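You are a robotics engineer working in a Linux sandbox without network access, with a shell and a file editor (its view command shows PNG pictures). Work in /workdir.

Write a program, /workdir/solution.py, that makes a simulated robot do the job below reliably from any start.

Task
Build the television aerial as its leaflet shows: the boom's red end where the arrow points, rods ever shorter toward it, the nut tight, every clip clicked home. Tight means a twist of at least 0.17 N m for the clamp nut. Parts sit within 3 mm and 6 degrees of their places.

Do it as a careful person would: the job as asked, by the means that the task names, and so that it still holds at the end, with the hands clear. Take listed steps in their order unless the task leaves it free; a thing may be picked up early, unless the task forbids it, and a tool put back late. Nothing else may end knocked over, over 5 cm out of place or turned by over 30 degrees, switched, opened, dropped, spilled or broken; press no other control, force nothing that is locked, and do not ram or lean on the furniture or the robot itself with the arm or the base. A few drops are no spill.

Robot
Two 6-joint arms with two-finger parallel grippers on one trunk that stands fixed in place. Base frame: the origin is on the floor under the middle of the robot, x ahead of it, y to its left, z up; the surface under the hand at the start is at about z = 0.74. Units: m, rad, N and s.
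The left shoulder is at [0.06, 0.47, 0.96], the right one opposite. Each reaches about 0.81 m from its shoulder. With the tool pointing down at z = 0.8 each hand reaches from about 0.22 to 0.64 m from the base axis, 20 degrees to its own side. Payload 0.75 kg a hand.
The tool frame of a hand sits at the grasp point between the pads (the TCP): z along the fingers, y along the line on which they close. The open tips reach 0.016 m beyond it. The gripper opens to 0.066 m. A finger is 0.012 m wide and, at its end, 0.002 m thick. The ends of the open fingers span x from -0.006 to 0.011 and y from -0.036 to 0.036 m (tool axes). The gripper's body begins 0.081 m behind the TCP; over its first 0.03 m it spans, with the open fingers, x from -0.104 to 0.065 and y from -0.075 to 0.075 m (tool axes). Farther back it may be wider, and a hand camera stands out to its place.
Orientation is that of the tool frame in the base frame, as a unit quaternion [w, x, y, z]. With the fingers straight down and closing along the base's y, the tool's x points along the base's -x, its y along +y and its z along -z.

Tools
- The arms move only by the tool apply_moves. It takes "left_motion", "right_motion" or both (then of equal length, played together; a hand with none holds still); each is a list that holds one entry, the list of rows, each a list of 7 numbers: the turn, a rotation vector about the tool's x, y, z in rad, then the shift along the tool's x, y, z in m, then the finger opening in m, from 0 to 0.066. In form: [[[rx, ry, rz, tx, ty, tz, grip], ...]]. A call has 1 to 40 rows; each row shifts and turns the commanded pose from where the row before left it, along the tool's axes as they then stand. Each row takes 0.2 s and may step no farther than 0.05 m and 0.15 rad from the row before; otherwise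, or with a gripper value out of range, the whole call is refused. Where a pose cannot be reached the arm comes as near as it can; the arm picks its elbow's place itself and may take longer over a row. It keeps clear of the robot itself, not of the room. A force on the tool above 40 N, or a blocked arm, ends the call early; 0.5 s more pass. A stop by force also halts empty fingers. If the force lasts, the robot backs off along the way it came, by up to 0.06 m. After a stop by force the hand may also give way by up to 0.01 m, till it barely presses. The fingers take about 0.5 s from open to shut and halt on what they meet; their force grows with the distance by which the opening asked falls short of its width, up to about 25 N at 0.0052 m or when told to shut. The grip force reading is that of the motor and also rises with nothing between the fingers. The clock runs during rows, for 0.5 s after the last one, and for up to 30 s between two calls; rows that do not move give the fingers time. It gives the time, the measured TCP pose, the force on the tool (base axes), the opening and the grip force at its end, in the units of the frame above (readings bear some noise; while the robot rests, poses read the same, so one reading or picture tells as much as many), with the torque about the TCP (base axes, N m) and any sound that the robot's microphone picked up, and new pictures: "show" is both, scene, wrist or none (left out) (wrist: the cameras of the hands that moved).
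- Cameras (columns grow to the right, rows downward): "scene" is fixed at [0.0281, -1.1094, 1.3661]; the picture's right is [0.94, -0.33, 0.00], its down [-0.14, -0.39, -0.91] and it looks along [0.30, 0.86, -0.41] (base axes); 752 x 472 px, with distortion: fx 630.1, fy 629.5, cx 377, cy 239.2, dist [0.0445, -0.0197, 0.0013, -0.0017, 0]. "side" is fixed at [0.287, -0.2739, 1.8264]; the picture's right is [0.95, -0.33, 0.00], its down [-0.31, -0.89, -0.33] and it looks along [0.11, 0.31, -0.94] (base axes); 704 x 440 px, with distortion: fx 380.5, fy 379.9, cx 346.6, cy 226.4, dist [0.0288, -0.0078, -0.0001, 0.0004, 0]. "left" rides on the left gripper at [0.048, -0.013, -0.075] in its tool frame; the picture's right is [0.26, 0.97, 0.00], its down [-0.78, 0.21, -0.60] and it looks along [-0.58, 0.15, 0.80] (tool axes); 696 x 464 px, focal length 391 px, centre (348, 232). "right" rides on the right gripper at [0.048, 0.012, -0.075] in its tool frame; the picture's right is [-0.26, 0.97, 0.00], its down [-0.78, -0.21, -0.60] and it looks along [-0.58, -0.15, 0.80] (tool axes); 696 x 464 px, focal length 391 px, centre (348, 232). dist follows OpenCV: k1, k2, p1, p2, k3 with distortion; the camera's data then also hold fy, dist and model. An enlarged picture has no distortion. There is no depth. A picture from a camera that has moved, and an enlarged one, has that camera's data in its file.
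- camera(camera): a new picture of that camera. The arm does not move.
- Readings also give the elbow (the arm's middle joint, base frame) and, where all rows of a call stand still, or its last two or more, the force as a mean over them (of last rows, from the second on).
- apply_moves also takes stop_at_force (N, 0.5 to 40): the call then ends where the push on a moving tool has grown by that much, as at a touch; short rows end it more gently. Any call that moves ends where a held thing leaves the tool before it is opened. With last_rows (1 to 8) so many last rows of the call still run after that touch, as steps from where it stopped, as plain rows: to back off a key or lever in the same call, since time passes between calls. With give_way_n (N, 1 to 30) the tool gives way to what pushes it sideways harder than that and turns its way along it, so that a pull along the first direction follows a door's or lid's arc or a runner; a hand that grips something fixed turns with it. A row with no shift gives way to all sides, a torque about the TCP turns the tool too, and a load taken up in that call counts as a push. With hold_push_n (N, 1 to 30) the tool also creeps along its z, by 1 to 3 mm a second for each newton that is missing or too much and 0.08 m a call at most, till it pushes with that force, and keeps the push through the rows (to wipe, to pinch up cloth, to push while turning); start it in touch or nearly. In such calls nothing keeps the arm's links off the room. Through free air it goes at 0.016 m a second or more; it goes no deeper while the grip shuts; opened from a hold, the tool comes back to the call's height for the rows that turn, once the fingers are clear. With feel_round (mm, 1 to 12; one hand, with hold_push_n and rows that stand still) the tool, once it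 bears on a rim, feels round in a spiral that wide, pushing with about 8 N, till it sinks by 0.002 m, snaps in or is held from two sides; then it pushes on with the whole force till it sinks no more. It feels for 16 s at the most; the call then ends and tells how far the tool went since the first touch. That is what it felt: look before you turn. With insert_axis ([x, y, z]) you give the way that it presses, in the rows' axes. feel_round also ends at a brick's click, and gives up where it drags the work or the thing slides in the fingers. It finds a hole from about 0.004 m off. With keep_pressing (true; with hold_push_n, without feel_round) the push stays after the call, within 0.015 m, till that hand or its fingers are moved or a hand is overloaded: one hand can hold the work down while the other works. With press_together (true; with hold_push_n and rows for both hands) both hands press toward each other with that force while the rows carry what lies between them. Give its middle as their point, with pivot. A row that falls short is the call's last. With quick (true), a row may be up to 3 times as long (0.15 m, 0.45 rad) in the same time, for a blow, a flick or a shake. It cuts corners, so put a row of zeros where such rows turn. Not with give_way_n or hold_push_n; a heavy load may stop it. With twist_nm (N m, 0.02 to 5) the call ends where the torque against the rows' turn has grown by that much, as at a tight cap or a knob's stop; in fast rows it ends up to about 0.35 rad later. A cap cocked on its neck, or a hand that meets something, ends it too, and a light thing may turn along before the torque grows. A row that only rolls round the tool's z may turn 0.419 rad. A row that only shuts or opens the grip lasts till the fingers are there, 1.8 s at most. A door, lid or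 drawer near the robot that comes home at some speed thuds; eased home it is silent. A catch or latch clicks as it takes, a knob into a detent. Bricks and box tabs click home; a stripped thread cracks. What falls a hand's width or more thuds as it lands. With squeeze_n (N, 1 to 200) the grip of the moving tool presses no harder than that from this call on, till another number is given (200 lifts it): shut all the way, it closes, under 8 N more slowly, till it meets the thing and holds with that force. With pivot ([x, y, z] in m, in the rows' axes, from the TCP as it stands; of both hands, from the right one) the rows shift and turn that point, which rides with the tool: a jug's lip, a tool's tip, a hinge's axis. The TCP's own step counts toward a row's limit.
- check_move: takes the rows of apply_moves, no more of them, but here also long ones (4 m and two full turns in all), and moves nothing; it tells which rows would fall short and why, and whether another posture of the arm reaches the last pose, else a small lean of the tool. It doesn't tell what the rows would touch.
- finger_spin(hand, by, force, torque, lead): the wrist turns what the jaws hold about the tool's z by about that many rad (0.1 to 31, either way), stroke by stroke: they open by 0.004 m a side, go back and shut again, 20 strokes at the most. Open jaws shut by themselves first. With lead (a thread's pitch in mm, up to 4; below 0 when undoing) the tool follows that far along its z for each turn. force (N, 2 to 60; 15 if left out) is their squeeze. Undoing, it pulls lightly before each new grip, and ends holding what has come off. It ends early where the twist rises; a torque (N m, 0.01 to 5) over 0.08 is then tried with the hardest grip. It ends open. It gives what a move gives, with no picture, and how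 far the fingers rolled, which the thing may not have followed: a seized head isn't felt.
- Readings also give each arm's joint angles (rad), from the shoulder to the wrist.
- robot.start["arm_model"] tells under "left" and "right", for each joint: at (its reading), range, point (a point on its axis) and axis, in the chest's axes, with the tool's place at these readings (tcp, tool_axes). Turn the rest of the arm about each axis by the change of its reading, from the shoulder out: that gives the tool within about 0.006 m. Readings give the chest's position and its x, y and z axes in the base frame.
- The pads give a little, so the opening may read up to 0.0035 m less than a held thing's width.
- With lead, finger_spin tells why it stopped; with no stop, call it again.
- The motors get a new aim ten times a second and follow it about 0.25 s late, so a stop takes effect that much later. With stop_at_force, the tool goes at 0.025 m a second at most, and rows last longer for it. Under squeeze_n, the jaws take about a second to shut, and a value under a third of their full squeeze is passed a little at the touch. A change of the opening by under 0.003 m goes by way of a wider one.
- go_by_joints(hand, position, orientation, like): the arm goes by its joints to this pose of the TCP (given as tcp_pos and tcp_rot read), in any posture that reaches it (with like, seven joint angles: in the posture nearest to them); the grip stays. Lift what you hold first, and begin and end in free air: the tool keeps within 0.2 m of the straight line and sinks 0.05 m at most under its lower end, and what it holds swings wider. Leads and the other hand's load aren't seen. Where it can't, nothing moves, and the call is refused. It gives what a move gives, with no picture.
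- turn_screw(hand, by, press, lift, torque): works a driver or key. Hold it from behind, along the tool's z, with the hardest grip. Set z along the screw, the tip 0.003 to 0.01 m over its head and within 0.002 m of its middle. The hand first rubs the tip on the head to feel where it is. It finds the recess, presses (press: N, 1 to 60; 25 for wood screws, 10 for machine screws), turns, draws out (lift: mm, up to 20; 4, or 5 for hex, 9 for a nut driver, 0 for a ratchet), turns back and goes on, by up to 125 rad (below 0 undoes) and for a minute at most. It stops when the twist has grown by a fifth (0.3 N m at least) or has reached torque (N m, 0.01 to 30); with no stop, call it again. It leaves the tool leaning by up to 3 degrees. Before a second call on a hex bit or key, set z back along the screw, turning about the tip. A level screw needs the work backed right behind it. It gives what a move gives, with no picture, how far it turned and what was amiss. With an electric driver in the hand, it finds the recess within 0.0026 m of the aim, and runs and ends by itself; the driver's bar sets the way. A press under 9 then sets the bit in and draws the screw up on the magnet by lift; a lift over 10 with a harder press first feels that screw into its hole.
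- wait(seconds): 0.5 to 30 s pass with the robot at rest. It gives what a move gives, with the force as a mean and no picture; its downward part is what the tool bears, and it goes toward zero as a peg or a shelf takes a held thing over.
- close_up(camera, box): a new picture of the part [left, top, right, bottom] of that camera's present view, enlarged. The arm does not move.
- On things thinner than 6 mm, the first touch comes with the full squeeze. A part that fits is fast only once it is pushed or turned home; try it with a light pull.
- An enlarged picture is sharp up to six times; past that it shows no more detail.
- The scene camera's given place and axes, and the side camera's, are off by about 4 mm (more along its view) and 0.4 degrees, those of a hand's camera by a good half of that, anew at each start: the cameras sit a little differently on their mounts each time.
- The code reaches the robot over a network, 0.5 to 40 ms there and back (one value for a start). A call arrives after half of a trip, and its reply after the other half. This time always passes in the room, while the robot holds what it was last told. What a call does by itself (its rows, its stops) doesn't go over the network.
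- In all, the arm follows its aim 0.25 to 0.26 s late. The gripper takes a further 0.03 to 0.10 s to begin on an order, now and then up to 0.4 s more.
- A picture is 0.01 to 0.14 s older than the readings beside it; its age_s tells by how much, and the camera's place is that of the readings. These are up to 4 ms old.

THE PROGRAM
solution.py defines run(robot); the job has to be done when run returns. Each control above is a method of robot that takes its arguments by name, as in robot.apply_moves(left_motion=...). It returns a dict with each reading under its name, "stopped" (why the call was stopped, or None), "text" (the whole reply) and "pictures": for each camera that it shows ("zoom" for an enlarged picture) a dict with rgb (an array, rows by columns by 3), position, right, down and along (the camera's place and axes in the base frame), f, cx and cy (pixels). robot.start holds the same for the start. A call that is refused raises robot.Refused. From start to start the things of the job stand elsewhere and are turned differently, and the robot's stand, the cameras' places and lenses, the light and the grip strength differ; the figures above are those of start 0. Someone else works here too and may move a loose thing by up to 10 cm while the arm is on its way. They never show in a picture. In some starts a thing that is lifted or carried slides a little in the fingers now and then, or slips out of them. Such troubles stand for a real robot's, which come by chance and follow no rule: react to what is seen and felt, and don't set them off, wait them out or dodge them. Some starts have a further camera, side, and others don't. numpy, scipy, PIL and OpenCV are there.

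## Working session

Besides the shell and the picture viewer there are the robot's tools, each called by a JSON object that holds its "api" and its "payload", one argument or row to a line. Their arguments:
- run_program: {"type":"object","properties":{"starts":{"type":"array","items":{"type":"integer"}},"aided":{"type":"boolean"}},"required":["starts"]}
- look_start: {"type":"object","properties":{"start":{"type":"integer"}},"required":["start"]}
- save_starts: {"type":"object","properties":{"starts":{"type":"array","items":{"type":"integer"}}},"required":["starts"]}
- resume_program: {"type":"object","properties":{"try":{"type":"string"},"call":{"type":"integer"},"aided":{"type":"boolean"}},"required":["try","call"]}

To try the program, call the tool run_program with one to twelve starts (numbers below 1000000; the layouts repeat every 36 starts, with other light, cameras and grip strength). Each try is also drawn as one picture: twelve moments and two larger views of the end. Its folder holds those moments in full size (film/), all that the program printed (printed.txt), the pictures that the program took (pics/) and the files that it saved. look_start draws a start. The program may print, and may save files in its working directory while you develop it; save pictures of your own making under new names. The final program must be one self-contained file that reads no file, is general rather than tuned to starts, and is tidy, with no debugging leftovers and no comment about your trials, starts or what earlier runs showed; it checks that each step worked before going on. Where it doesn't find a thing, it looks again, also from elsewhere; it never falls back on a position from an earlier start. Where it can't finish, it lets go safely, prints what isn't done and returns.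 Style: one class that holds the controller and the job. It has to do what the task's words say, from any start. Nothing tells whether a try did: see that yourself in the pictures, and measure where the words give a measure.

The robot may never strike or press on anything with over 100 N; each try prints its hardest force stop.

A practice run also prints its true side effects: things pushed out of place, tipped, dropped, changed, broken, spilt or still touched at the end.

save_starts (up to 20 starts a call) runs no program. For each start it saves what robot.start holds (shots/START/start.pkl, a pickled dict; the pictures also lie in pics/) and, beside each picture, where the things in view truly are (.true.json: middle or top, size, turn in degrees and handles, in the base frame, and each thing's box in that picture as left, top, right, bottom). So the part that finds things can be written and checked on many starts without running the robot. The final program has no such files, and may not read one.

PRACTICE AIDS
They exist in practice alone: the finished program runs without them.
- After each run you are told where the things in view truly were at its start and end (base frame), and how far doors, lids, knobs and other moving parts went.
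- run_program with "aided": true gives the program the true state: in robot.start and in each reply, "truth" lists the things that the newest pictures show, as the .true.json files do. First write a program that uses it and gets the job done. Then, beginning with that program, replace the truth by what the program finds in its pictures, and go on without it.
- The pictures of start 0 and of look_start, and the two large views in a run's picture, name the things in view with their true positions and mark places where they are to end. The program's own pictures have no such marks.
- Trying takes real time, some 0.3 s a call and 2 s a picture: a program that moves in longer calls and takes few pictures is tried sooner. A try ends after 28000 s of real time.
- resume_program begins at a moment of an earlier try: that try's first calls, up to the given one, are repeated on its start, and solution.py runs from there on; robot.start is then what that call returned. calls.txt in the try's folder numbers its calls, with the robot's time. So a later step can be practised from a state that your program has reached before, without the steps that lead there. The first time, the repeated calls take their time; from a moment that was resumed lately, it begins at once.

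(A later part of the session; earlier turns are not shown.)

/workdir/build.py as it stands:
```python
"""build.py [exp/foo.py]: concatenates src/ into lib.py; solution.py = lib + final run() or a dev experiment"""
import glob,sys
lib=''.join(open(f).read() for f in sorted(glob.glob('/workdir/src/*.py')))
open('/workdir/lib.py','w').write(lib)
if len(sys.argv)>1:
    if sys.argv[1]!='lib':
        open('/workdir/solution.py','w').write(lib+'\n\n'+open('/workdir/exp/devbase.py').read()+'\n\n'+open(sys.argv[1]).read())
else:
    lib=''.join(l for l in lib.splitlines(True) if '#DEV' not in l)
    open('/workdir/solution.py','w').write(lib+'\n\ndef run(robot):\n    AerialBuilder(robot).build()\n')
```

```bash
cd /workdir && cat src/10_parts.py; cat off.py
```

```text
# --------------------------------------------------------------- the parts
# Each part is drawn upright, with its origin at the middle of its underside and x along the boom.

BOOM_HOLES = {"bracket": -191, "dipole": -137, "brown": -91.3, "red": -46.3, "nut": 0, "orange": 42,
              "yellow": 75, "green": 108, "blue": 141, "purple": 174, "grey": 207}
DIRECTOR_LENGTHS = {"red": 149, "brown": 156, "orange": 142, "yellow": 135, "green": 128, "blue": 121,
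                    "purple": 114, "grey": 107}
HALF_TURNS = (0, np.pi)
ANY_TURN = np.radians(np.arange(0, 360, 20))
TIPS = [axis * angle for axis in (X, -X, Y, -Y) for angle in (0.11, 0.22)]
# The nut slides down its stud until it is this far over the washer; from there on it is screwed.
THREAD, PITCH, STROKE = 0.0065, 0.001, 5.4
# The twist at which the nut is tight, what the wrist's friction may add to its reading, and the reading aimed at.
TIGHT, WRIST_FRICTION, AMPLE = 0.17, 0.12, 0.36


def clip_pieces(length, paint):
    """The two legs and the peg with which a part clips onto the boom."""
    legs = [prism(np.multiply([(9.4, 0), (11.55, 0), (11.55, 9.1), (7.8, 9.1), (7.8, 1.5)], (side, 1)),
                  0, both(length), paint, 0.15) for side in (-1, 1)]
    return [*legs, prism(circle(6, count=12), 2, (3, 9.1), paint)]


def rod_pieces(length, paint):
    end = length / 2
    return [block(12.05, 23.1, (9.1, 20.9), paint, 0.7), *clip_pieces(12.1, paint),
            tube((0, 5.7 - end, 15), (0, end - 5.7, 15), 5.9, "rod"),
            *[tube((0, side * (end - 5.7), 15), (0, side * end, 15), 6.4, paint) for side in (-1, 1)]]


def foot_pieces():
    wall = [(8, 59), (12, 59), (12, 66), (9.6, 66), (8, 64.4)]
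    arrow = [(44.7, -4.8), (58.3, -4.8), (58.3, -12.5), (73.2, 0), (58.3, 12.5), (58.3, 4.8), (44.7, 4.8)]
    tip = [np.c_[circle(diameter, count=12), [height] * 12] for diameter, height in ((6, 87), (4.6, 88))]
    return [block(179.4, 113.2, (3, 20.9), "black", 6), block(32, 23.7, (20.9, 59), "black", 0.5),
            *[prism(np.multiply(wall, (side, 1)), 0, both(32), "black") for side in (-1, 1)],
            prism(circle(6, count=12), 2, (59, 87), "metal"), solid(*tip, "metal"),
            prism(circle(11.2, (0, -40.1), 6), 2, (20.9, 23.4), "metal"),
            prism(circle(5.1, (0, -40.1), 12), 2, (23.4, 35.3), "metal"),
            mark(np.add(arrow, (0, -32.3)), 21.1, "red")]


def boom_pieces():
    return [block((-211, 214), 15.1, (0, 15.1), "metal", 0.1), block((214, 224), 14.6, (0.2, 14.8), "red", 0.7),
            block((-217, -211), 14.6, (0.2, 14.8), "black", 0.7),
            *[mark(circle(6.6, (x, 0), 12), height, "metal", facing)
              for x in BOOM_HOLES.values() for height, facing in ((15.1, 1), (0, -1))]]


def dipole_pieces():
    bend = [(12 * np.cos(angle), 68 + 12 * np.sin(angle), 11) for angle in np.linspace(0, np.pi, 6)]
    loop = [(12, -21, 11), (12, -80, 11), (-2, -80, 11), (-12, -71, 11), (-12, -21, 11)]
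    wires = ([(12, 21, 11), *bend, (-12, 21, 11)], loop)
    return [block(39, 42.9, (9.1, 13), "black", 0.6), *clip_pieces(27, "black"),
            *[block((side * 12.9, side * 16), 35.9, (13, 19.9), "black", 0.6) for side in (-1, 1)],
            *[block(25.8, (side * 14.9, side * 18), (13, 19.9), "black", 0.6) for side in (-1, 1)],
            *[tube(start, end, 3.9, "rod") for wire in wires for start, end in zip(wire, wire[1:])]]


def bracket_pieces():
    posts = ((14, 71), (-20, 35))
    return [block(43.8, 22.9, (9.1, 15), "black", 0.6), *clip_pieces(43.8, "black"),
            *[block((x - 7.85, x + 7.85), 14.9, (15, top), "black", 0.4) for x, top in posts],
            *[mark(circle(7.2, (x, 0), 12), top, "black") for x, top in posts]]


def balun_pieces():
    return [block(24.2, 28.2, (0, 1.5), "board", 0.1), block(12, 14, (1.5, 15.6), "black", 2),
            *[block(13, (y - 0.45, y + 0.45), (1.5, 16.1), "copper") for y in (-3, -1, 1, 3)]]


def cover_pieces():
    mouth = np.multiply([(1, 1), (-1, 1), (-1, -1), (1, -1)], (16.3, 18.3))
    return [block(39, 42.9, (0, 20.8), "white", 0.7), mark(mouth, 0, "white", -1)]


def nut_pieces():
    return [prism(circle(19.4), 2, (0, 6.3), "black"), prism(circle(21.9), 2, (6.3, 16), "black"),
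            mark(circle(6.6), 16, "black"), mark(circle(6.6), 0, "black", -1)]


def grips_at(point, closing, width, around=None, depth=4.5, above=-np.inf, cost=0.0, seats=True):
    """The ways to hold a part at a point (mm): between two faces, or anywhere around an axis.

    The fingertips reach beyond the point by the depth, but stay above a height. Some grips do not serve to seat it."""
    grips = []
    for spin in np.radians((0, 180) if around is None else np.arange(0, 360, 10 + 10 * around[2])):
        across = turn((Z if closing[2] == 0 else X) * spin if around is None else around * spin) @ closing
        first = unit(np.cross(across, Z if abs(across[2]) < 0.99 else X))
        for lean in np.radians(np.arange(0, 360, 7.5)):
            forward = turn(across * lean) @ first
            if around is None or around[2] or abs(forward @ around) < 0.6:
                axes = np.array([np.cross(across, forward), across, forward]).T
                pad = np.array([PAD_MIDDLE, 0, FINGER_END - depth * MM])
                tool = frame(np.multiply(point, MM) - axes @ pad, axes)
                tool[2, 3] += max(above * MM - lowest_of_hand(tool, 0)[0], 0)
                grips += [Record(hand=hand, tool=tool, pad=pad, width=width * MM, cost=cost, seats=seats)
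                          for hand in range(len(HANDS))]
    return grips


def landmark(paint, point, size, reach=5, tries=8, on_rod=False, score=0.33):
    """The patch of paint by which a part is spotted, how far off that may be, and how many spots to try."""
    return Record(paint=list(PAINTS).index(paint), point=np.multiply(point, MM), size=size * MM, reach=reach * MM,
                  tries=tries, on_rod=on_rod, score=score)


def part_of(name, pieces, spotted_by, grips, base=None, seat=(0, 0, 0), entry=6.5, turns=(0,), sides=(),
            slants=(), clicks=True, push=12, tips=TIPS):
    """A part: how it looks and is held, where it sits on its base, and how far it slides in to get there.

    The turns about z are those that leave it the same. The sides and slants are other ways in which it can lie,
    and the tips are tilts from which it falls upright. It is pressed home with no more than the push."""
    grips = Record(**{field: np.array([vars(grip)[field] for grip in grips]) for field in vars(grips[0])})
    return Record(name=name, pieces=pieces, shape=shape_of(*pieces), landmark=spotted_by, grips=grips, base=base,
                  seat=frame(np.multiply(seat, MM)), entry=entry * MM, turns=turns, sides=sides,
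                  slants=[unit(Z + 0.55 * way) for way in slants], clicks=clicks, push=push, tips=tips,
                  pose=None, fitting=None, source=None, lost=False, shifts=0, spoiled=[], mirages=[])


def overturned(part, pose):
    """The pose at which a part takes up the same room with its top and underside swapped."""
    return pose @ frame(Z * part.shape.high[2], turn(X * np.pi))


def make_fixtures():
    """The things that the parts are laid out on."""
    ribs = [block(50, (y - 5, y + 5), (8, 16), "wood") for y in (-120, 120)]
    shapes = {"pink mat": shape_of(block(327, 177, (0, 8), "pink", 1), block((-144, -104), 7, (8, 16), "pink")),
              "cream mat": shape_of(block(327, 175, (0, 8), "cream", 1)),
              "cradle": shape_of(block(50, 279.5, (0, 8), "wood", 0.5), *ribs)}
    return {name: Record(name=name, shape=shape, pose=None) for name, shape in shapes.items()}


def make_parts():
    """The parts, in the order of the leaflet."""
    def rod(name, length, paint, base, seat):
        grips = grips_at((0, 0, 17), X, 12, depth=3.5, above=13.5)
        for y in (-26, 26):
            grips += grips_at((0, y, 15), X, 6, around=Y, depth=2.5, cost=4, seats=False)
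        spotted_by = landmark(paint, (0, 0, 14), 16, 7.5, 10, True, 0.36 if paint in ("grey", "white") else 0.25)
        return part_of(name, rod_pieces(length, paint), spotted_by, grips, base, seat, turns=HALF_TURNS, sides=(X, -Z))

    # The bracket hides the aerial from a camera that faces away from it.
    astride = grips_at((0, 0, 12), Y, 23)
    for grip in astride:
        grip.cost += 3 * (grip.tool[0, 0] > 0)
    parts = [
        part_of("foot", foot_pieces(), landmark("red", (59, -32, 21), 16, tries=12, score=0.42),
                grips_at((0, 0, 50), Y, 24, depth=7) + grips_at((0, 0, 50), X, 32, depth=7), clicks=False),
        part_of("knob", [prism(circle(22.1), 2, (0, 16.1), "white", 0.8), mark(circle(5.6, count=12), 0, "white", -1)],
                landmark("white", (0, 0, 10), 22, tries=16, score=0.5), grips_at((0, 0, 7), Y, 22, around=Z, depth=4),
                "foot", (0, -40.1, 24.3), 11.5, ANY_TURN, (X,), (X,), push=14),
        part_of("boom", boom_pieces(), landmark("red", (219, 0, 8), 12, tries=12, score=0.5),
                grips_at((0, 0, 13.5), Y, 15, depth=3.5) + grips_at((0, 0, 7.5), Z, 15, depth=1, seats=False),
                "foot", (0, 0, 59.2), 29, sides=(Y,), clicks=False, push=8, tips=(0.66 * X, -0.66 * X)),
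        part_of("washer", [prism(circle(12), 2, (0, 1.6), "metal"), mark(circle(6.6), 1.6, "metal")],
                landmark("metal", (0, 0, 1), 11, tries=40), grips_at((0, 0, 0.8), Y, 12, around=Z, depth=2.5),
                "foot", (0, 0, 74.3), 14, ANY_TURN, clicks=False, push=0),
        part_of("nut", nut_pieces(), landmark("black", (0, 0, 10), 22, score=0.45),
                grips_at((0, 0, 12), Y, 22, around=Z, depth=4),
                "foot", (0, 0, 75.9 + THREAD / MM), 5.5, ANY_TURN, (X,), (X,), clicks=False, push=6),
        *[rod(paint + " director", length, paint, "boom", (BOOM_HOLES[paint], 0, 6))
          for paint, length in DIRECTOR_LENGTHS.items()],
        part_of("dipole", dipole_pieces(), landmark("black", (0, 0, 14), 40, score=0.4),
                grips_at((0, 0, 11), Y, 43, depth=4) + grips_at((0, 0, 11.5), X, 39, depth=2.5, cost=1, seats=False),
                "boom", (BOOM_HOLES["dipole"], 0, 6)),
        part_of("balun", balun_pieces(), landmark("board", (0, 0, 2), 26, reach=7.5, score=0.2),
                grips_at((0, 0, 12.5), Y, 14, depth=4) + grips_at((0, 0, 12.5), X, 13, depth=4, cost=0.5),
                "dipole", (0, 0, 13), 7, HALF_TURNS, slants=(X, Y), clicks=False, push=4),
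        part_of("cover", cover_pieces(),
                landmark("white", (0, 0, 14), 40, reach=7.5, score=0.5),
                grips_at((0, 0, 14), X, 39) + grips_at((0, 0, 14), Y, 43), "dipole", (0, 0, 13), 7, HALF_TURNS, (X, Y)),
        part_of("bracket", bracket_pieces(), landmark("black", (3, 0, 20), 28, reach=12.5, score=0.4),
                astride + grips_at((14, 0, 45), X, 15.7, depth=3, cost=1, seats=False),
                "boom", (BOOM_HOLES["bracket"], 0, 6), sides=(Y, -Y, X)),
        rod("low reflector", 175, "white", "bracket", (-20, 0, 25.9)),
        rod("high reflector", 175, "white", "bracket", (14, 0, 61.9)),
    ]
    return {part.name: part for part in parts}


# ---------------------------------------------------------------- the bench

TABLE = 0.74
HOVER = 0.07
# How long the job may take, and how many tries in a row may fail.
TIME_ALLOWED, TRIES = 4000, 10
# The moment about its post that the foot bears before it tips.
TIPPING = 1.6
# How far the fingertips may be planned to reach below the bench, which they then graze.
GRAZE = 0.002
CELL = 0.002
BENCH = np.dstack(np.meshgrid(np.arange(0.2, 0.82, CELL), np.arange(-0.72, 0.72, CELL), 0, indexing="ij"))
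# The heights at which things lie: the bench, the mats and their ribs. What falls may also land on the foot's plate.
FLOORS, PLATE = (0, 0.008, 0.016), 0.021
# The top of the pink mat's rib, on which the washer is laid out.
RIB = np.array([-0.124, 0, 0.016])
# The value of an edge map where nothing can be seen: as good as a poor edge.
BLANK = 60
# Survey stations: x and sideways distance of the spot looked at, range, yaw and lean of the tool.
SURVEY = ((0.36, 0.20, 0.33, 0.3, -0.35), (0.30, 0.16, 0.28, -0.1, -0.1), (0.34, 0.02, 0.33, 0.9, -0.3),
          (0.41, 0.08, 0.28, 0.2, 0.0), (0.54, 0.02, 0.36, 0.6, -0.05), (0.60, 0.16, 0.33, -0.3, 0.05),
          (0.66, 0.30, 0.29, 0.3, 0.1), (0.62, 0.34, 0.32, 0.9, 0.0), (0.56, 0.44, 0.28, 1.5, 0.1),
          (0.56, 0.48, 0.32, -0.2, -0.15), (0.36, 0.50, 0.32, -1.2, -0.3), (0.30, 0.50, 0.28, 0.1, -0.1),
          (0.30, 0.38, 0.28, 1.0, -0.1), (0.40, 0.34, 0.30, -0.7, -0.25))

# Looks around a spot: how far beyond and beside it, and the yaw and lean of the tool.
CLOSE_LOOKS = ((0, 0, 0, -0.3), (0, 0.06, 0.8, -0.2), (0.05, 0, 0, 0.1), (0, -0.06, -0.8, -0.2), (-0.06, 0, 0.3, -0.5))
# Where the leaflet and the neighbour's instruments may stand, with y from the middle of this job's place.
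SURROUNDINGS = shape_of(prism([(665, 0), (900, 0), (900, 260), (770, 260)], 1, (-250, 250), "white"),
                        block((550, 800), (510, 800), (0, 120), "white"))


def cells_of(points):
    """The index of the bench's cells that these points lie over."""
    cells = np.round((points[..., :2] - BENCH[0, 0, :2]) / CELL).astype(int)
    return tuple(np.moveaxis(np.clip(cells, 0, np.subtract(BENCH.shape[:2], 1)), -1, 0))


def spread_over(xs, ys, yaws):
    """Level poses at all these places and headings."""
    turned = [turn(Z * yaw) for yaw in yaws]
    return np.array([frame((x, y, 0), axes) for x in xs for y in ys for axes in turned])


def glide(start, goals, count=9):
    """For each goal, level poses along the straight way to it."""
    shares = np.linspace(0, 1, count)[:, None]
    turns = wrap(heading(goals) - heading(start))[:, None, None] * shares * Z
    poses = np.tile(start, (len(goals), count, 1, 1))
    poses[..., :3, :3] = Rotation.from_rotvec(turns.reshape(-1, 3)).as_matrix().reshape(-1, count, 3, 3) @ start[:3, :3]
    poses[..., :2, 3] += shares * (goals[:, None, :2, 3] - start[:2, 3])
    return poses


def widened(cells, margin):
    """A map of the bench in which each cell has the greatest value within a margin."""
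    size = 2 * round(margin / CELL) + 1
    return cv2.dilate(np.float32(cells), cv2.getStructuringElement(cv2.MORPH_ELLIPSE, (size, size)))
"""offline helper: load dev views, states and fits.  python3 off.py RUN f1 f2 ... draws fits (vN = plain view) to tmp/m.png"""
import pickle, numpy as np, cv2, sys, glob, time, os
import lib; from lib import *
from mont import mont
np.set_printoptions(precision=2, suppress=True, linewidth=200)
class Off(AerialBuilder):
    def say(self,*a): print(*[('%.3g' % x if isinstance(x, float) else x) for x in a])
    def note(self,what,part,found,step): print(what,part.name,found.met.round(),found.shown.round(),step*1e3)
def rundir(run): return run if os.path.isdir(str(run)) else sorted(glob.glob(f'/workdir/runs/{run}*'))[0]
def builder(run,state=None):
    run=rundir(run); B=Off.__new__(Off); B.parts=make_parts(); B.fixtures=make_fixtures(); B.run=run
    S=pickle.load(open(f'{run}/states/{state}.pkl' if state else f'{run}/state.pkl','rb'))
    for n,d in S.pop('parts').items(): vars(B.parts[n]).update(d)
    for n,p in S.pop('fixtures',{}).items(): B.fixtures[n].pose=p if isinstance(p,np.ndarray) else None
    vars(B).update(S)
    for a in B.arms.values(): a.held=B.parts[a.held] if a.held else None
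    return B
def load(B,n):
    d=pickle.load(open(f'{B.run}/views/{n:03d}.pkl','rb')); arm=B.arms[d['hand']]
    arm.joints,arm.width=d['joints'],d['width']
    rgb=cv2.imread(f'{B.run}/views/{n:03d}.png')[...,::-1].copy()
    v=B.view_of(arm,dict(rgb=rgb,f=d['f'],cx=d['centre'][0]+.5,cy=d['centre'][1]+.5)); v.n=n
    return v
def draw(B,v,bodies,occ=(),g=.8,scale=1,im=None,col=(0,255,0)):
    if im is None:
        im=(255*(v.rgb[...,::-1]/255.)**g).astype(np.uint8).copy()
        if scale!=1: im=cv2.resize(im,None,fx=scale,fy=scale,interpolation=cv2.INTER_CUBIC)
    for sh,po in bodies:
        o=B.outline(sh,po,v,5/scale); o=pick(o,~B.hidden(v,o.world,list(bodies)+list(occ)+v.blockers))
        for p,r in zip((o.pixels+.5)*scale-.5,o.rim): cv2.circle(im,tuple(int(x) for x in np.round(p*16)),10,col if r else (255,255,0),-1,cv2.LINE_AA,4)
    return im
def getfit(B,k):
    what,name,poses,last,found=pickle.load(open(f'{B.run}/fits/{k}.pkl','rb'))
    for n,(p,f) in poses.items(): B.parts[n].pose,B.parts[n].fitting=p,f
    part=B.parts[name]; return what,part,last,found
def showfit(B,k,scale=1,crop=False):
    what,part,last,found=getfit(B,k); v=load(B,last[1][-1])
    if part.pose is None: part.pose=found.pose
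    im=draw(B,v,[(B.whole_shape(part),found.seen[-1])],B.bodies(*B.family(part)),scale=scale)
    if crop:
        c=(B.project(v,apply(v.tool,[0.003,0,.015]) if what=='hold' or len(B.family(part))>1 else apply(found.seen[-1],part.shape.centre))*scale).astype(int)
        im=cv2.getRectSubPix(im,(696,464),(float(c[0]),float(c[1])))
    cv2.putText(im,f'f{k} {what} {part.name} v{v.n} {found.met[-1]:.0f}/{found.shown[-1]:.0f}',(4,16),0,.55,(0,255,255),2); return im
if __name__=='__main__':
    B=builder(sys.argv[1]); ims=[]
    for a in sys.argv[2:]:
        ims.append(f'{B.run}/views/{int(a[1:]):03d}.png' if a[0]=='v' else showfit(B,int(a[1:]),3,True) if a[0]=='z' else showfit(B,int(a.lstrip('f'))))
    mont(ims,'tmp/m.png',2 if len(ims)<5 else 3,696 if len(ims)<5 else 600)
```

```bash
cd /workdir && export OMP_NUM_THREADS=1 && python3 build.py lib && (python3 tplan.py 1 2 3 4 5 6 7 8 9 10 > tmp/tp1.txt 2>&1 &) ; cd /workdir && export OMP_NUM_THREADS=1 && timeout 550 python3 tplan.py 11 12 13 14 15 16 17 18 19 > tmp/tp2.txt 2>&1; cat tmp/tp1.txt tmp/tp2.txt
```

```text
1 17s st 59 site 390 -50 85 foot 458 50 -158 | cover:r1(0,0)->362,-332,-91 balun:r2(16,8)->287,-331,179 foot:l2(15,15)->390,-50,85 | 7s | red:l3(0,0)->318,44,-1 brown:l4(15,15)->319,69,-31 blue:l60(0,0)->469,91,-131 blue:l13(30,54)->473,341,-121 bracket:l13(38,38)->542,-35,29
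2 12s st 15 site 430 -100 90 foot 508 45 -89 | dipole:r1(0,0)->510,-311,-180 brown:l2(0,0)->283,13,0 purple:l1(0,0)->481,364,-60 nut:r0(0,0)->385,-261,120 foot:l26(15,15)->460,127,90 foot:l4(30,30)->430,-80,90 | 9s | red:l1(7,8)->333,-11,0 blue:l12(30,30)->507,239,90
3 10s st -83 site 400 -70 90 foot 494 -81 -86 | boom:r2(1,0)->296,-169,88 grey:l1(8,8)->412,227,-2 balun:r1(0,0)->362,-397,-2 foot:r2(8,8)->420,-90,90 | 8s | red:l1(0,0)->302,-19,-2 brown:l1(0,0)->302,-19,-2 blue:l14(50,50)->540,297,118
4 9s st -89 site 445 -110 85 foot 534 -67 177 | yellow:l2(8,8)->303,-13,-9 balun:r1(2,0)->397,-382,51 nut:r1(15,15)->384,-304,-159 foot:r3(23,22)->445,-120,85 | 6s | red:l2(7,8)->352,-20,171 brown:l1(7,8)->352,-20,-9 orange:l6(30,30)->348,-45,-9 bracket:r11(30,30)
5 15s st 12 site 425 -90 85 foot 518 11 -85 | purple:l1(0,0)->585,377,5 cover:r0(0,0)->418,-364,155 knob:r2(0,0)->435,-262,95 foot:r28(30,30)->460,-54,45 foot:r1(8,8)->440,-100,85 | 11s | nut:r9(53,38) red:l1(0,0)->314,4,-175 brown:l1(0,0)->314,4,5 orange:l7(21,21)->314,4,5
6 16s st -85 site 425 -90 85 foot 546 -102 -22 | cover:r0(0,0)->412,-383,28 nut:r1(0,0)->467,-260,118 foot:r2(15,15)->425,-90,85 | 6s | red:l16(50,34)->276,21,-2 brown:l1(2,15)->324,-30,-2 green:l11(30,30) purple:l62(10,10)->354,119,-95 purple:l13(30,54)->334,270,28
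7 10s st 108 site 405 -30 85 foot 557 73 44 | balun:r2(15,15)->352,-292,-92 knob:r3(0,0)->404,-218,178 foot:l2(23,22)->405,-30,85 | 6s | red:l1(0,0)->311,35,178 brown:l7(22,20)->311,35,-2 grey:l16(54,54)->445,381,-122
11 10s st 6 site 425 -90 90 foot 605 -98 -87 | boom:r32(23,55)->321,-16,93 bracket:r1(0,0)->369,-389,3 cover:r1(0,0)->444,-384,3 balun:r2(2,0)->283,-193,3 nut:r1(0,0)->363,-289,-177 foot:r6(30,30)->425,-130,85 | 7s | red:l3(22,22)->323,-15,3 brown:l1(7,8)->322,9,3 orange:l13(41,41)->319,59,33
12 9s st 21 site 420 -80 85 foot 586 -95 -40 | boom:l3(1,0)->324,25,88 bracket:r1(0,0)->436,-329,-62 balun:r2(7,8)->337,-276,-92 foot:r3(23,22)->420,-90,85 | 4s | nut:r13(30,60) red:l1(0,0)->323,0,178 brown:l1(0,0)->323,0,-2 green:l9(25,25)->511,343,178
13 8s st -39 site 430 -100 90 foot 550 7 137 | low:r3(0,0)->411,-389,-150 nut:r1(0,0)->460,-364,0 foot:r4(30,30)->430,-100,90 | 4s | red:l1(0,0)->333,36,0 brown:l2(15,15)->333,-14,0 orange:l1(0,0)->333,36,0 blue:l19(30,30)->531,312,30 bracket:r6(30,30)->510,-363,0
14 22s st 109 site 425 -30 85 foot 568 129 3 | boom:l31(15,54)->326,83,90 high:r2(0,0)->354,-291,-120 cover:r5(30,30)->553,-191,90 knob:r5(8,7)->403,-191,-60 nut:r2(0,0)->353,-166,150 foot:l3(22,22)->425,-30,85 | 18s | red:l1(0,0)->328,33,-180 brown:l1(0,0)->328,33,-180 bracket:r8(41,46)->504,-266,0
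15 11s st 5 site 435 -100 90 foot 553 -15 -69 | boom:r2(1,0)->335,-50,91 bracket:r1(0,0)->366,-374,31 balun:r2(0,0)->288,-201,-179 nut:r1(8,7)->389,-299,151 foot:r21(30,30)->440,-147,90 | 7s | red:l1(0,0)->334,0,1 brown:l1(0,0)->334,0,-179 orange:l13(25,25)->335,-25,1 yellow:l1(0,0)->334,25,1 blue:l16(38,38)
16 11s st -43 site 430 -90 85 foot 490 -57 14 | dipole:r1(0,0)->468,-350,-2 cover:r1(0,0)->393,-346,178 foot:r2(15,15)->435,-110,90 | 7s | red:l1(0,0)->332,6,178 brown:l1(0,0)->332,6,178 orange:l9(30,30)->332,6,88 high:r11(30,30)->415,-422,88
17 6s st 4 site 425 -90 85 foot 551 46 91 | nut:r1(0,0)->298,-155,-154 foot:l7(37,38)->435,-90,90 | 3s | red:l1(0,0)->332,-7,-4 brown:l2(15,15)->330,-32,-4
18 9s st -95 site 415 -80 85 foot 479 -252 8 | orange:l4(8,8)->276,53,-5 grey:r9(18,18)->307,125,175 foot:r0(0,0)->415,-80,85 | 7s | red:l4(22,22)->317,-51,-5 brown:l1(7,8)->319,-27,175
19 8s st 4 site 420 -90 90 foot 573 74 30 | high:r2(7,8)->461,-343,4 bracket:r2(15,15)->357,-274,-26 balun:r2(8,8)->552,-187,4 foot:l7(37,38)->425,-70,85 | 6s | red:l1(6,8)->315,-1,-176 brown:l1(0,0)->313,23,4
```

```bash
cd /workdir && tail -n 3 tmp/tp1.txt; cat src/57_find.py src/58_search.py
```

```text
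7 10s st 108 site 405 -30 85 foot 557 73 44 | balun:r2(15,15)->352,-292,-92 knob:r3(0,0)->404,-218,178 foot:l2(23,22)->405,-30,85 | 6s | red:l1(0,0)->311,35,178 brown:l7(22,20)->311,35,-2 grey:l16(54,54)->445,381,-122
8 12s st -150 site 410 -80 90 foot 571 -199 50 | dipole:r0(0,0)->512,-477,-150 red:l2(15,15)->309,-78,0 orange:r2(8,8)->386,-353,150 purple:l3(22,22)->458,123,120 foot:r1(7,8)->410,-80,90 | 9s | brown:l1(0,0)->308,47,150 grey:l12(42,42)->357,222,-90
9 8s st 6 site 415 -80 85 foot 550 21 165 | high:r1(0,0)->521,-327,176 dipole:r1(8,8)->326,-262,146 foot:l4(30,30)->415,-70,85 | 4s | red:l1(0,0)->319,-11,-4 brown:l22(31,31)->273,43,-4 blue:l6(20,20)->447,356,-94 bracket:r13(30,30)->418,-369,-4

    # ---------------------------------------------------------- finding parts

    def plan_view(self, views, height):
        """The views merged into one picture of the bench from above, sharp at this height, and one of their edges."""
        total, count = np.zeros((*BENCH.shape[:2], 4), np.float32), np.zeros(BENCH.shape[:2], np.float32)
        for view in views:
            pixels = np.float32(self.project(view, BENCH + Z * height))
            inside = cv2.erode(self.free_mask(view), np.ones((7, 7)), borderValue=0)
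            weight = cv2.remap(cv2.blur(inside, (15, 15)) * (inside > 0), pixels, None, cv2.INTER_LINEAR) / 255
            weight = np.float32(weight / ((BENCH + Z * height - view.camera[:3, 3]) ** 2).sum(2) ** 2)
            layers = np.dstack([self.colours(view), cv2.blur(self.edges(view).max(0), (3, 3))])
            total += weight[..., None] * cv2.remap(layers, pixels, None, cv2.INTER_LINEAR)
            count += weight
        total /= np.maximum(count, 1e-3)[..., None]
        edges = total[..., 3] / 255
        return Record(picture=total[..., :3].copy(), edges=edges, known=count > 1, threaded=self.threaded(edges))

    @staticmethod
    def threaded(edges):
        """How much each place looks like a plain block with a rod coming out on both sides."""
        def along(first, last, aside=0):
            kernel = np.zeros((53, 53), np.float32)
            cv2.line(kernel, *(np.int32(26.5 + axes @ [length, aside]) for length in (first, last)), 1)
            return cv2.filter2D(edges, -1, kernel / kernel.sum())

        best = np.zeros_like(edges)
        for angle in np.linspace(0, np.pi, 30, endpoint=False):
            axes = turn(Z * angle)[:2, :2]
            around = np.maximum(along(-3, 3), (along(-24, 24, 6) + along(-24, 24, -6)) / 2)
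            best = np.maximum(best, np.minimum(along(8, 24), along(-8, -24)) - around)
        return best

    @staticmethod
    def spots(mark, plans, allowed):
        """Places where the paint of a landmark stands out, the most striking first."""
        size, best = mark.size / CELL, np.zeros(BENCH.shape[:2], np.float32)
        for plan in plans:
            like = likeness(plan.picture, mark.paint, True) * plan.known
            blurred = cv2.GaussianBlur(np.log(plan.picture + 20), None, size / 3)
            xx, yy, xy = (cv2.Sobel(blurred, -1, *order) * size ** 2 / 4 for order in ((2, 0), (0, 2), (1, 1)))
            blob = np.sqrt(np.maximum((xx * yy - xy ** 2).sum(2), 0)).clip(0, 0.6)
            inner, outer = (cv2.GaussianBlur(like, None, size * share) for share in (0.3, 0.9))
            striking = np.maximum(inner - outer, 0) + inner * blob
            if mark.on_rod:
                striking = striking / 4 + inner * cv2.GaussianBlur(plan.threaded, None, 1) * 4
            best = np.maximum(best, striking)
        best *= allowed
        peaks = np.argwhere((best == cv2.dilate(best, np.ones((9, 9)))) & (best > 0.05))
        return BENCH[tuple(peaks[np.argsort(-best[tuple(peaks.T)])].T)]

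    def edges(self, view):
        """For each of eight directions, how much each pixel is on an edge that faces that way."""
        if "edges" not in view.cache:
            image = cv2.GaussianBlur(self.colours(view), None, 0.7)
            across, down = (cv2.Sobel(image, -1, *order) / 4 for order in ((1, 0), (0, 1)))
            a, b, c = ((first * second).mean(2) for first, second in ((across, across), (down, down), (across, down)))
            strength = np.hypot(a - b, 2 * c)
            merit = strength / (strength + image.mean(2) + 20)
            angle = np.arctan2(2 * c, a - b)
            view.cache["edges"] = np.uint8([255 * merit * np.maximum(np.cos(angle - step * np.pi / 4), 0) ** 2
                                            for step in range(8)])
        return view.cache["edges"]

    def edge_maps(self, view, paint):
        """For each direction, how near each pixel is to an edge of this paint."""
        if paint not in view.cache:
            like = cv2.dilate(likeness(self.colours(view), paint), np.ones((3, 3)))
            maps = [cv2.blur(cv2.dilate(np.uint8(edges * like), np.ones((3, 3))), (3, 3)) for edges in self.edges(view)]
            view.cache[paint] = np.where(self.free_mask(view), maps, BLANK).astype(np.uint8)
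        return view.cache[paint]

    def scan(self, shape, poses, shifts, views):
        """How well the silhouette of a shape meets edges, at each of these poses with each of these shifts."""
        along = shape.end - shape.start
        lengths = np.linalg.norm(along, axis=1) * np.sqrt(PAINT_TRUST[shape.paint])
        edges = np.flatnonzero(lengths > 0.0012)
        middles, scores = (shape.start + shape.end)[edges] / 2, np.zeros((len(poses), len(shifts)))
        axes, places = poses[:, :3, :3], poses[:, :3, 3]
        for view in views:
            eyes = np.einsum("nji,nj->ni", axes, view.camera[:3, 3] - places)
            first, second = (eyes @ normals[edges].T > (normals[edges] * middles).sum(1)
                             for normals in (shape.first, shape.second))
            which, edge = np.nonzero((first != second) | (first & shape.flat[edges]))
            points = np.einsum("nij,nj->ni", axes[which], middles[edge]) + places[which]
            pixels = self.project(view, points)
            run = self.project(view, points + np.einsum("nij,nj->ni", axes[which], along[edges[edge]]) * 0.1) - pixels
            weights = np.linalg.norm(run, axis=1) * 10 * np.sqrt(PAINT_TRUST[shape.paint[edges[edge]]])
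            direction = np.round(np.arctan2(run[:, 0], -run[:, 1]) * 8 / np.pi).astype(int) % 8
            middle = np.median(points, axis=0)
            offsets = np.round(self.project(view, middle + shifts) - self.project(view, middle)).astype(int)
            inside = np.all((pixels + offsets.min(0) > 0) & (pixels + offsets.max(0) < view.size - 1), axis=1)
            width, height = view.size
            index = (direction * height + np.round(pixels[:, 1]).astype(int)) * width + np.round(pixels[:, 0]).astype(int)
            for paint in np.unique(shape.paint):
                chosen = np.flatnonzero(inside & (shape.paint[edges[edge]] == paint))
                values = self.edge_maps(view, paint).ravel()[index[chosen, None] + offsets @ [1, width]]
                totals = csr_matrix((weights[chosen], (which[chosen], np.arange(len(chosen)))), (len(poses), len(chosen)))
                scores += totals @ (values - np.float32(BLANK))
        return scores / 255

    def best_views(self, views, point, count=4):
        """The views that show a point most clearly."""
        def worth(view):
            around = self.project(view, point + 0.015 * np.array([X, Y, -X, -Y, 0 * Z]))
            free = cv2.remap(self.free_mask(view), np.float32(around)[None], None, cv2.INTER_NEAREST).mean() / 255
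            return free ** 2 / np.linalg.norm(point - view.camera[:3, 3]) * (free > 0.5)

        return [view for view in sorted(views, key=worth, reverse=True)[:count] if worth(view)]

    def guesses(self, part, shape, spot, scene):
        """The likeliest poses of a part with its landmark near a spot, for each way that it can lie, with scores."""
        step = min(0.005 / np.linalg.norm(shape.skin[:, :2] - part.landmark.point[:2], axis=1).max(), 0.2)
        reach = np.arange(-part.landmark.reach, part.landmark.reach + 0.001, 0.0025)
        shifts = np.array([(x, y, z) for x in reach for y in reach for z in scene.floors])
        views, found = self.best_views(scene.views, spot + Z * (self.table + 0.015), 3), []
        for up in (up for up in (Z, *part.sides, *part.slants) if up[2] >= 0 or part.lost):
            resting, poses = turn(upright(up)), []
            level = self.table - (shape.skin @ resting[2]).min()
            span = 2 * np.pi / len(part.turns) if abs(up[2]) == 1 else 2 * np.pi
            for angle in np.linspace(0, span, int(span / step) + 1, endpoint=False):
                axes = turn(Z * angle) @ resting
                poses.append(frame((spot - axes @ part.landmark.point) * [1, 1, 0] + Z * level, axes))
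            scores = self.scan(shape, np.array(poses), shifts, views)
            found += self.distinct([(row.max(), shifted(pose, shifts[row.argmax()]))
                                    for pose, row in zip(poses, scores)], 2)
        return found

    @staticmethod
    def distinct(guesses, count):
        """The best few of these scored poses that differ from each other."""
        found = []
        for score, pose in sorted(guesses, key=lambda guess: -guess[0]):
            if all(np.linalg.norm(difference(pose, other) / np.repeat([0.008, 0.3], 3)) > 1 for _, other in found):
                found.append((score, pose))
                if len(found) == count:
                    break
        return found

    @staticmethod
    def lying_weight(part, pose, shift, lean, yaw):
        """The weight of the pose of a part that lies on the bench. The boom lies flat on its long faces."""
        weight = weight_of(shift, [lean, lean, yaw])
        weight[3:, 3:] += (part.name == "boom") * np.outer(pose[:3, 0], pose[:3, 0]) / 0.005 ** 2
        return weight

    def refine(self, part, shape, pose, views):
        """Fits a guess, lying level or aslant, and says how much of the pictures that explains."""
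        around, results = self.bodies(*self.family(part)), []
        views = views if shape.radius > 0.1 else self.best_views(views, apply(pose, shape.centre), 5)
        for lean, reaches in ((0.15, (8, 6, 4, 3)), (0.004, (6, 4, 3)))[:1 + (np.linalg.norm(lean_of(pose)) < 0.01)]:
            found = self.fit(shape, pose, views, self.lying_weight(part, pose, 0.004, lean, 0.15), around, reaches)
            found.merit = (1.1 if lean < 0.1 else 1) * (found.met.sum() - 0.2 * found.shown.sum())
            results.append(found)
        return max(results, key=lambda found: found.merit)

    def scene_of(self, views, floors=FLOORS):
        """Views, the heights at which things may lie in them, and their plan views at such heights."""
        plans = [self.plan_view(views, self.table + floor + 0.009) for floor in floors]
        return Record(views=views, floors=floors, plans=plans)

    def has_its_colour(self, part, pose, views):
        """Whether the block of a rod has its own colour, rather than that of another rod."""
        point = apply(pose, part.landmark.point)
        paints = [other.landmark.paint for other in self.parts.values() if other.landmark.on_rod]
        patches = [cv2.getRectSubPix(view.rgb, (5, 5), self.project(view, point).tolist()) * self.gain(view)
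                   for view in self.best_views(views, point)]
        votes = likeness(np.reshape(patches, (-1, 1, 3)), paints).sum(0)
        return paints[votes.argmax()] == part.landmark.paint

    def right_way_up(self, part, pose):
        """The boom looks the same upside down. On its side, it has tumbled off its cradle with its top ahead."""
        if part.name != "boom" or tilt(pose) < 0.8:
            return pose
        lay_on_side = part.pose is not None and tilt(part.pose) > 0.8
        ahead = part.pose[:3, 2] if lay_on_side else (pose - self.fixtures["cradle"].pose)[:3, 3]
        return pose if pose[:3, 2] @ ahead > 0 else overturned(part, pose)

    def find(self, part, scene, allowed, seeds=(), effort=1):
        """Looks for a part in the allowed cells and at the seeds, notes its pose and says whether it is there."""
        shape, allowed = self.whole_shape(part), np.uint8(allowed)
        for view in scene.views:
            view.cache = {key: kept for key, kept in view.cache.items() if isinstance(key, str) or key in shape.paint}
        for other in self.parts.values():
            if other.pose is not None and other.name not in [member.name for member in self.family(part)]:
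                points = apply(other.pose, other.shape.skin)
                is_floor = other.base is None and PLATE in scene.floors
                allowed[cells_of(points[points[:, 2] > self.table + PLATE + 0.005] if is_floor else points)] = 0
        for mirage in part.mirages:
            allowed[np.linalg.norm((BENCH - mirage)[..., :2], axis=2) < 0.02] = 0
        spots = self.spots(part.landmark, scene.plans, cv2.erode(allowed, np.ones((3, 3))))
        guesses = [guess for spot in (*seeds, *spots[:part.landmark.tries * effort])
                   for guess in self.guesses(part, shape, spot * [1, 1, 0], scene)
                   if not part.landmark.on_rod or self.has_its_colour(part, guess[1], scene.views)]
        guesses = self.distinct(guesses, 8 + 4 * effort)
        results = [self.refine(part, shape, pose, scene.views) for score, pose in guesses if score > 0.4 * guesses[0][0]]
        self.found = (spots, guesses, results)  #DEV
        others = [apply(pose, other.centre) for other, pose in self.bodies(*self.family(part), *self.fixtures.values())]
        best = max((found for found in results if found.score > part.landmark.score and all(
            np.linalg.norm(apply(found.pose, part.shape.centre) - centre) > 0.01 for centre in others)),
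            key=lambda found: found.merit, default=None)
        if best:
            self.note('find', part, best, np.zeros(1))  #DEV
            self.put(part, self.right_way_up(part, best.pose))
            part.lost = False
        return best is not None

    def find_fixture(self, fixture, scene):
        """Finds a board by its paint and its outline."""
        plan, shape, guesses = scene.plans[0], fixture.shape, []
        logs = np.log(plan.picture + 8) - PAINT_TABLE[shape.paint[0], :3]
        like = np.exp(-(logs.mean(2) / 0.35) ** 2 - (logs.std(2) / 0.05) ** 2) * plan.known
        for angle in np.radians(np.arange(-20, 20.5)):
            inside, outline = np.zeros((2, 201, 201), np.float32)
            corners = shape.high * [(1, 1, 0), (-1, 1, 0), (-1, -1, 0), (1, -1, 0)] @ turn(Z * angle).T
            corners = np.int32(corners[:, 1::-1] / CELL + 100.5)
            cv2.fillConvexPoly(inside, corners, 1)
            cv2.polylines(outline, [corners], True, 1, 2)
            response = (cv2.filter2D(like, -1, inside) * cv2.filter2D(plan.edges.clip(0, 0.3), -1, outline)
                        * (BENCH[..., 0] < 0.6))
            place = BENCH[np.unravel_index(response.argmax(), response.shape)]
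            guesses.append((response.max(), frame(place + Z * self.table, turn(Z * angle))))
        found = self.fit(shape, max(guesses, key=lambda guess: guess[0])[1], scene.views,
                         weight_of([0.006, 0.006, 0.002], [0.004, 0.004, 0.03]), self.bodies(fixture), (12, 8, 5, 3))
        self.note('fixture', fixture, found, np.zeros(1))  #DEV
        self.found = found  #DEV
        if found.score > 0.35:
            fixture.pose = frame([*found.pose[:2, 3], self.table], turn(Z * heading(found.pose)))

    def zone(self):
        """The cells of the bench that belong to this job, up to the leaflet."""
        x, y = BENCH[..., 0], np.abs(BENCH[..., 1] - self.station)
        return (y < 0.49) & (x < np.where(y < 0.23, 0.68, 0.78))

    def find_bench(self, scene):
        """Finds the foot, and with it the height of the bench, and the fixtures; says whether all are there."""
        foot, fixtures = self.parts["foot"], self.fixtures
        if foot.pose is None and not any(self.find(foot, scene, self.zone(), effort=effort) for effort in (1, 4)):
            return False
        self.table = foot.pose[2, 3]
        for fixture in fixtures.values():
            if fixture.pose is None:
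                self.find_fixture(fixture, scene)
        if any(fixture.pose is None for fixture in fixtures.values()):
            return False
        self.station = (fixtures["pink mat"].pose[1, 3] + fixtures["cream mat"].pose[1, 3]) / 2
        return True

    def find_parts(self, scene):
        """Looks for each part that is missing: first on its own side of the bench, then all over."""
        rib = apply(self.fixtures["pink mat"].pose, RIB)
        missing = [part for part in self.parts.values() if part.pose is None]
        for part in sorted(missing, key=lambda part: (part.landmark.on_rod, -part.shape.radius)):
            side = 0 if part.name == "boom" else 1 if "director" in part.name else -1
            usual = self.zone() & (side * (BENCH[..., 1] - self.station) > -0.13) & (part.name != "washer")
            if not self.find(part, scene, usual, [rib] * (part.name == "washer")):
                self.find(part, scene, self.zone(), effort=4)
        washer, mat = self.parts["washer"], self.fixtures["pink mat"]
        if washer.pose is not None and np.linalg.norm((washer.pose[:3, 3] - rib)[:2]) < 0.005:
            mat.pose = shifted(mat.pose, (washer.pose[:3, 3] - rib) * [1, 1, 0])

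    def look_over(self):
        """Calibrates the arms and finds everything, looking again from elsewhere for what is missing."""
        views = self.survey()
        self.calibrate(views)
        for turned in (0.7, -0.5, None):
            scene = self.scene_of(views)
            if self.find_bench(scene):
                self.find_parts(scene)
                if turned is None or all(part.pose is not None for part in self.parts.values()):
                    return
            if turned is not None:
                views = self.survey(0.0, turned)
        raise RuntimeError("the foot, the mats and the cradle are not all to be seen")

    def look_around(self, point, ways):
        """Views of the places around a point, with the hand that is nearer to it."""
        arm = min(self.arms.values(), key=lambda arm: np.linalg.norm(arm.shoulder - point))
        facing, views = np.arctan2(*(point - arm.shoulder)[1::-1]), []
        for ahead, aside, yaw, lean in ways:
            target = (point + turn(Z * facing) @ [ahead, aside, 0]) * [1, 1, 0] + Z * self.table
            goal = self.viewpoint(arm, target, 0.27, facing + yaw, lean)
            goal = shifted(goal, Z * max(self.top() + 0.05 - goal[2, 3], 0))
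            self.travel(arm, goal, OPEN, show="wrist")
            views.append(self.latest_view(arm))
        return views

    def search(self, part):
        """Looks for a part around where it was last, then over the whole bench."""
        floors = (*FLOORS, PLATE) if part.base else FLOORS[:1]
        self.sited &= part.base is not None
        if part.pose is not None:
            last, seat = apply(part.pose, part.landmark.point), self.home(part, self.parts["foot"].pose)
            views = self.look_around(last, CLOSE_LOOKS)
            if part.fitting is not None and self.sits_home(part, views):
                part.lost = False
                return
            base = self.parts.get(part.base)
            if self.pops and part.fitting is not None and base.clicks and not self.sits_home(base, views):
                part.lost, base.lost = False, True
                return
            part.fitting, self.tight = None, self.tight and part.name != "nut"
            was_at_seat = part.base is not None and bool(np.linalg.norm((part.pose - seat)[:3, 3]) < 0.05)
            scene = self.scene_of(views, (*floors, *[seat[2, 3] - self.table] * was_at_seat))
            near = np.linalg.norm((BENCH - last)[..., :2], axis=2) < 0.13 + part.shape.radius
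            if self.find(part, scene, near & self.zone(), [last], effort=2):
                return
            part.mirages.append(last)
        for turned in (0.3, -0.5):
            for arm in self.arms.values():
                self.park(arm)
            scene = self.scene_of(self.survey(max(self.top() - self.table - 0.08, 0), turned), floors)
            if self.find(part, scene, self.zone(), effort=4):
                return
            part.mirages.clear()
        raise RuntimeError(f"the {part.name} is nowhere to be seen")
```

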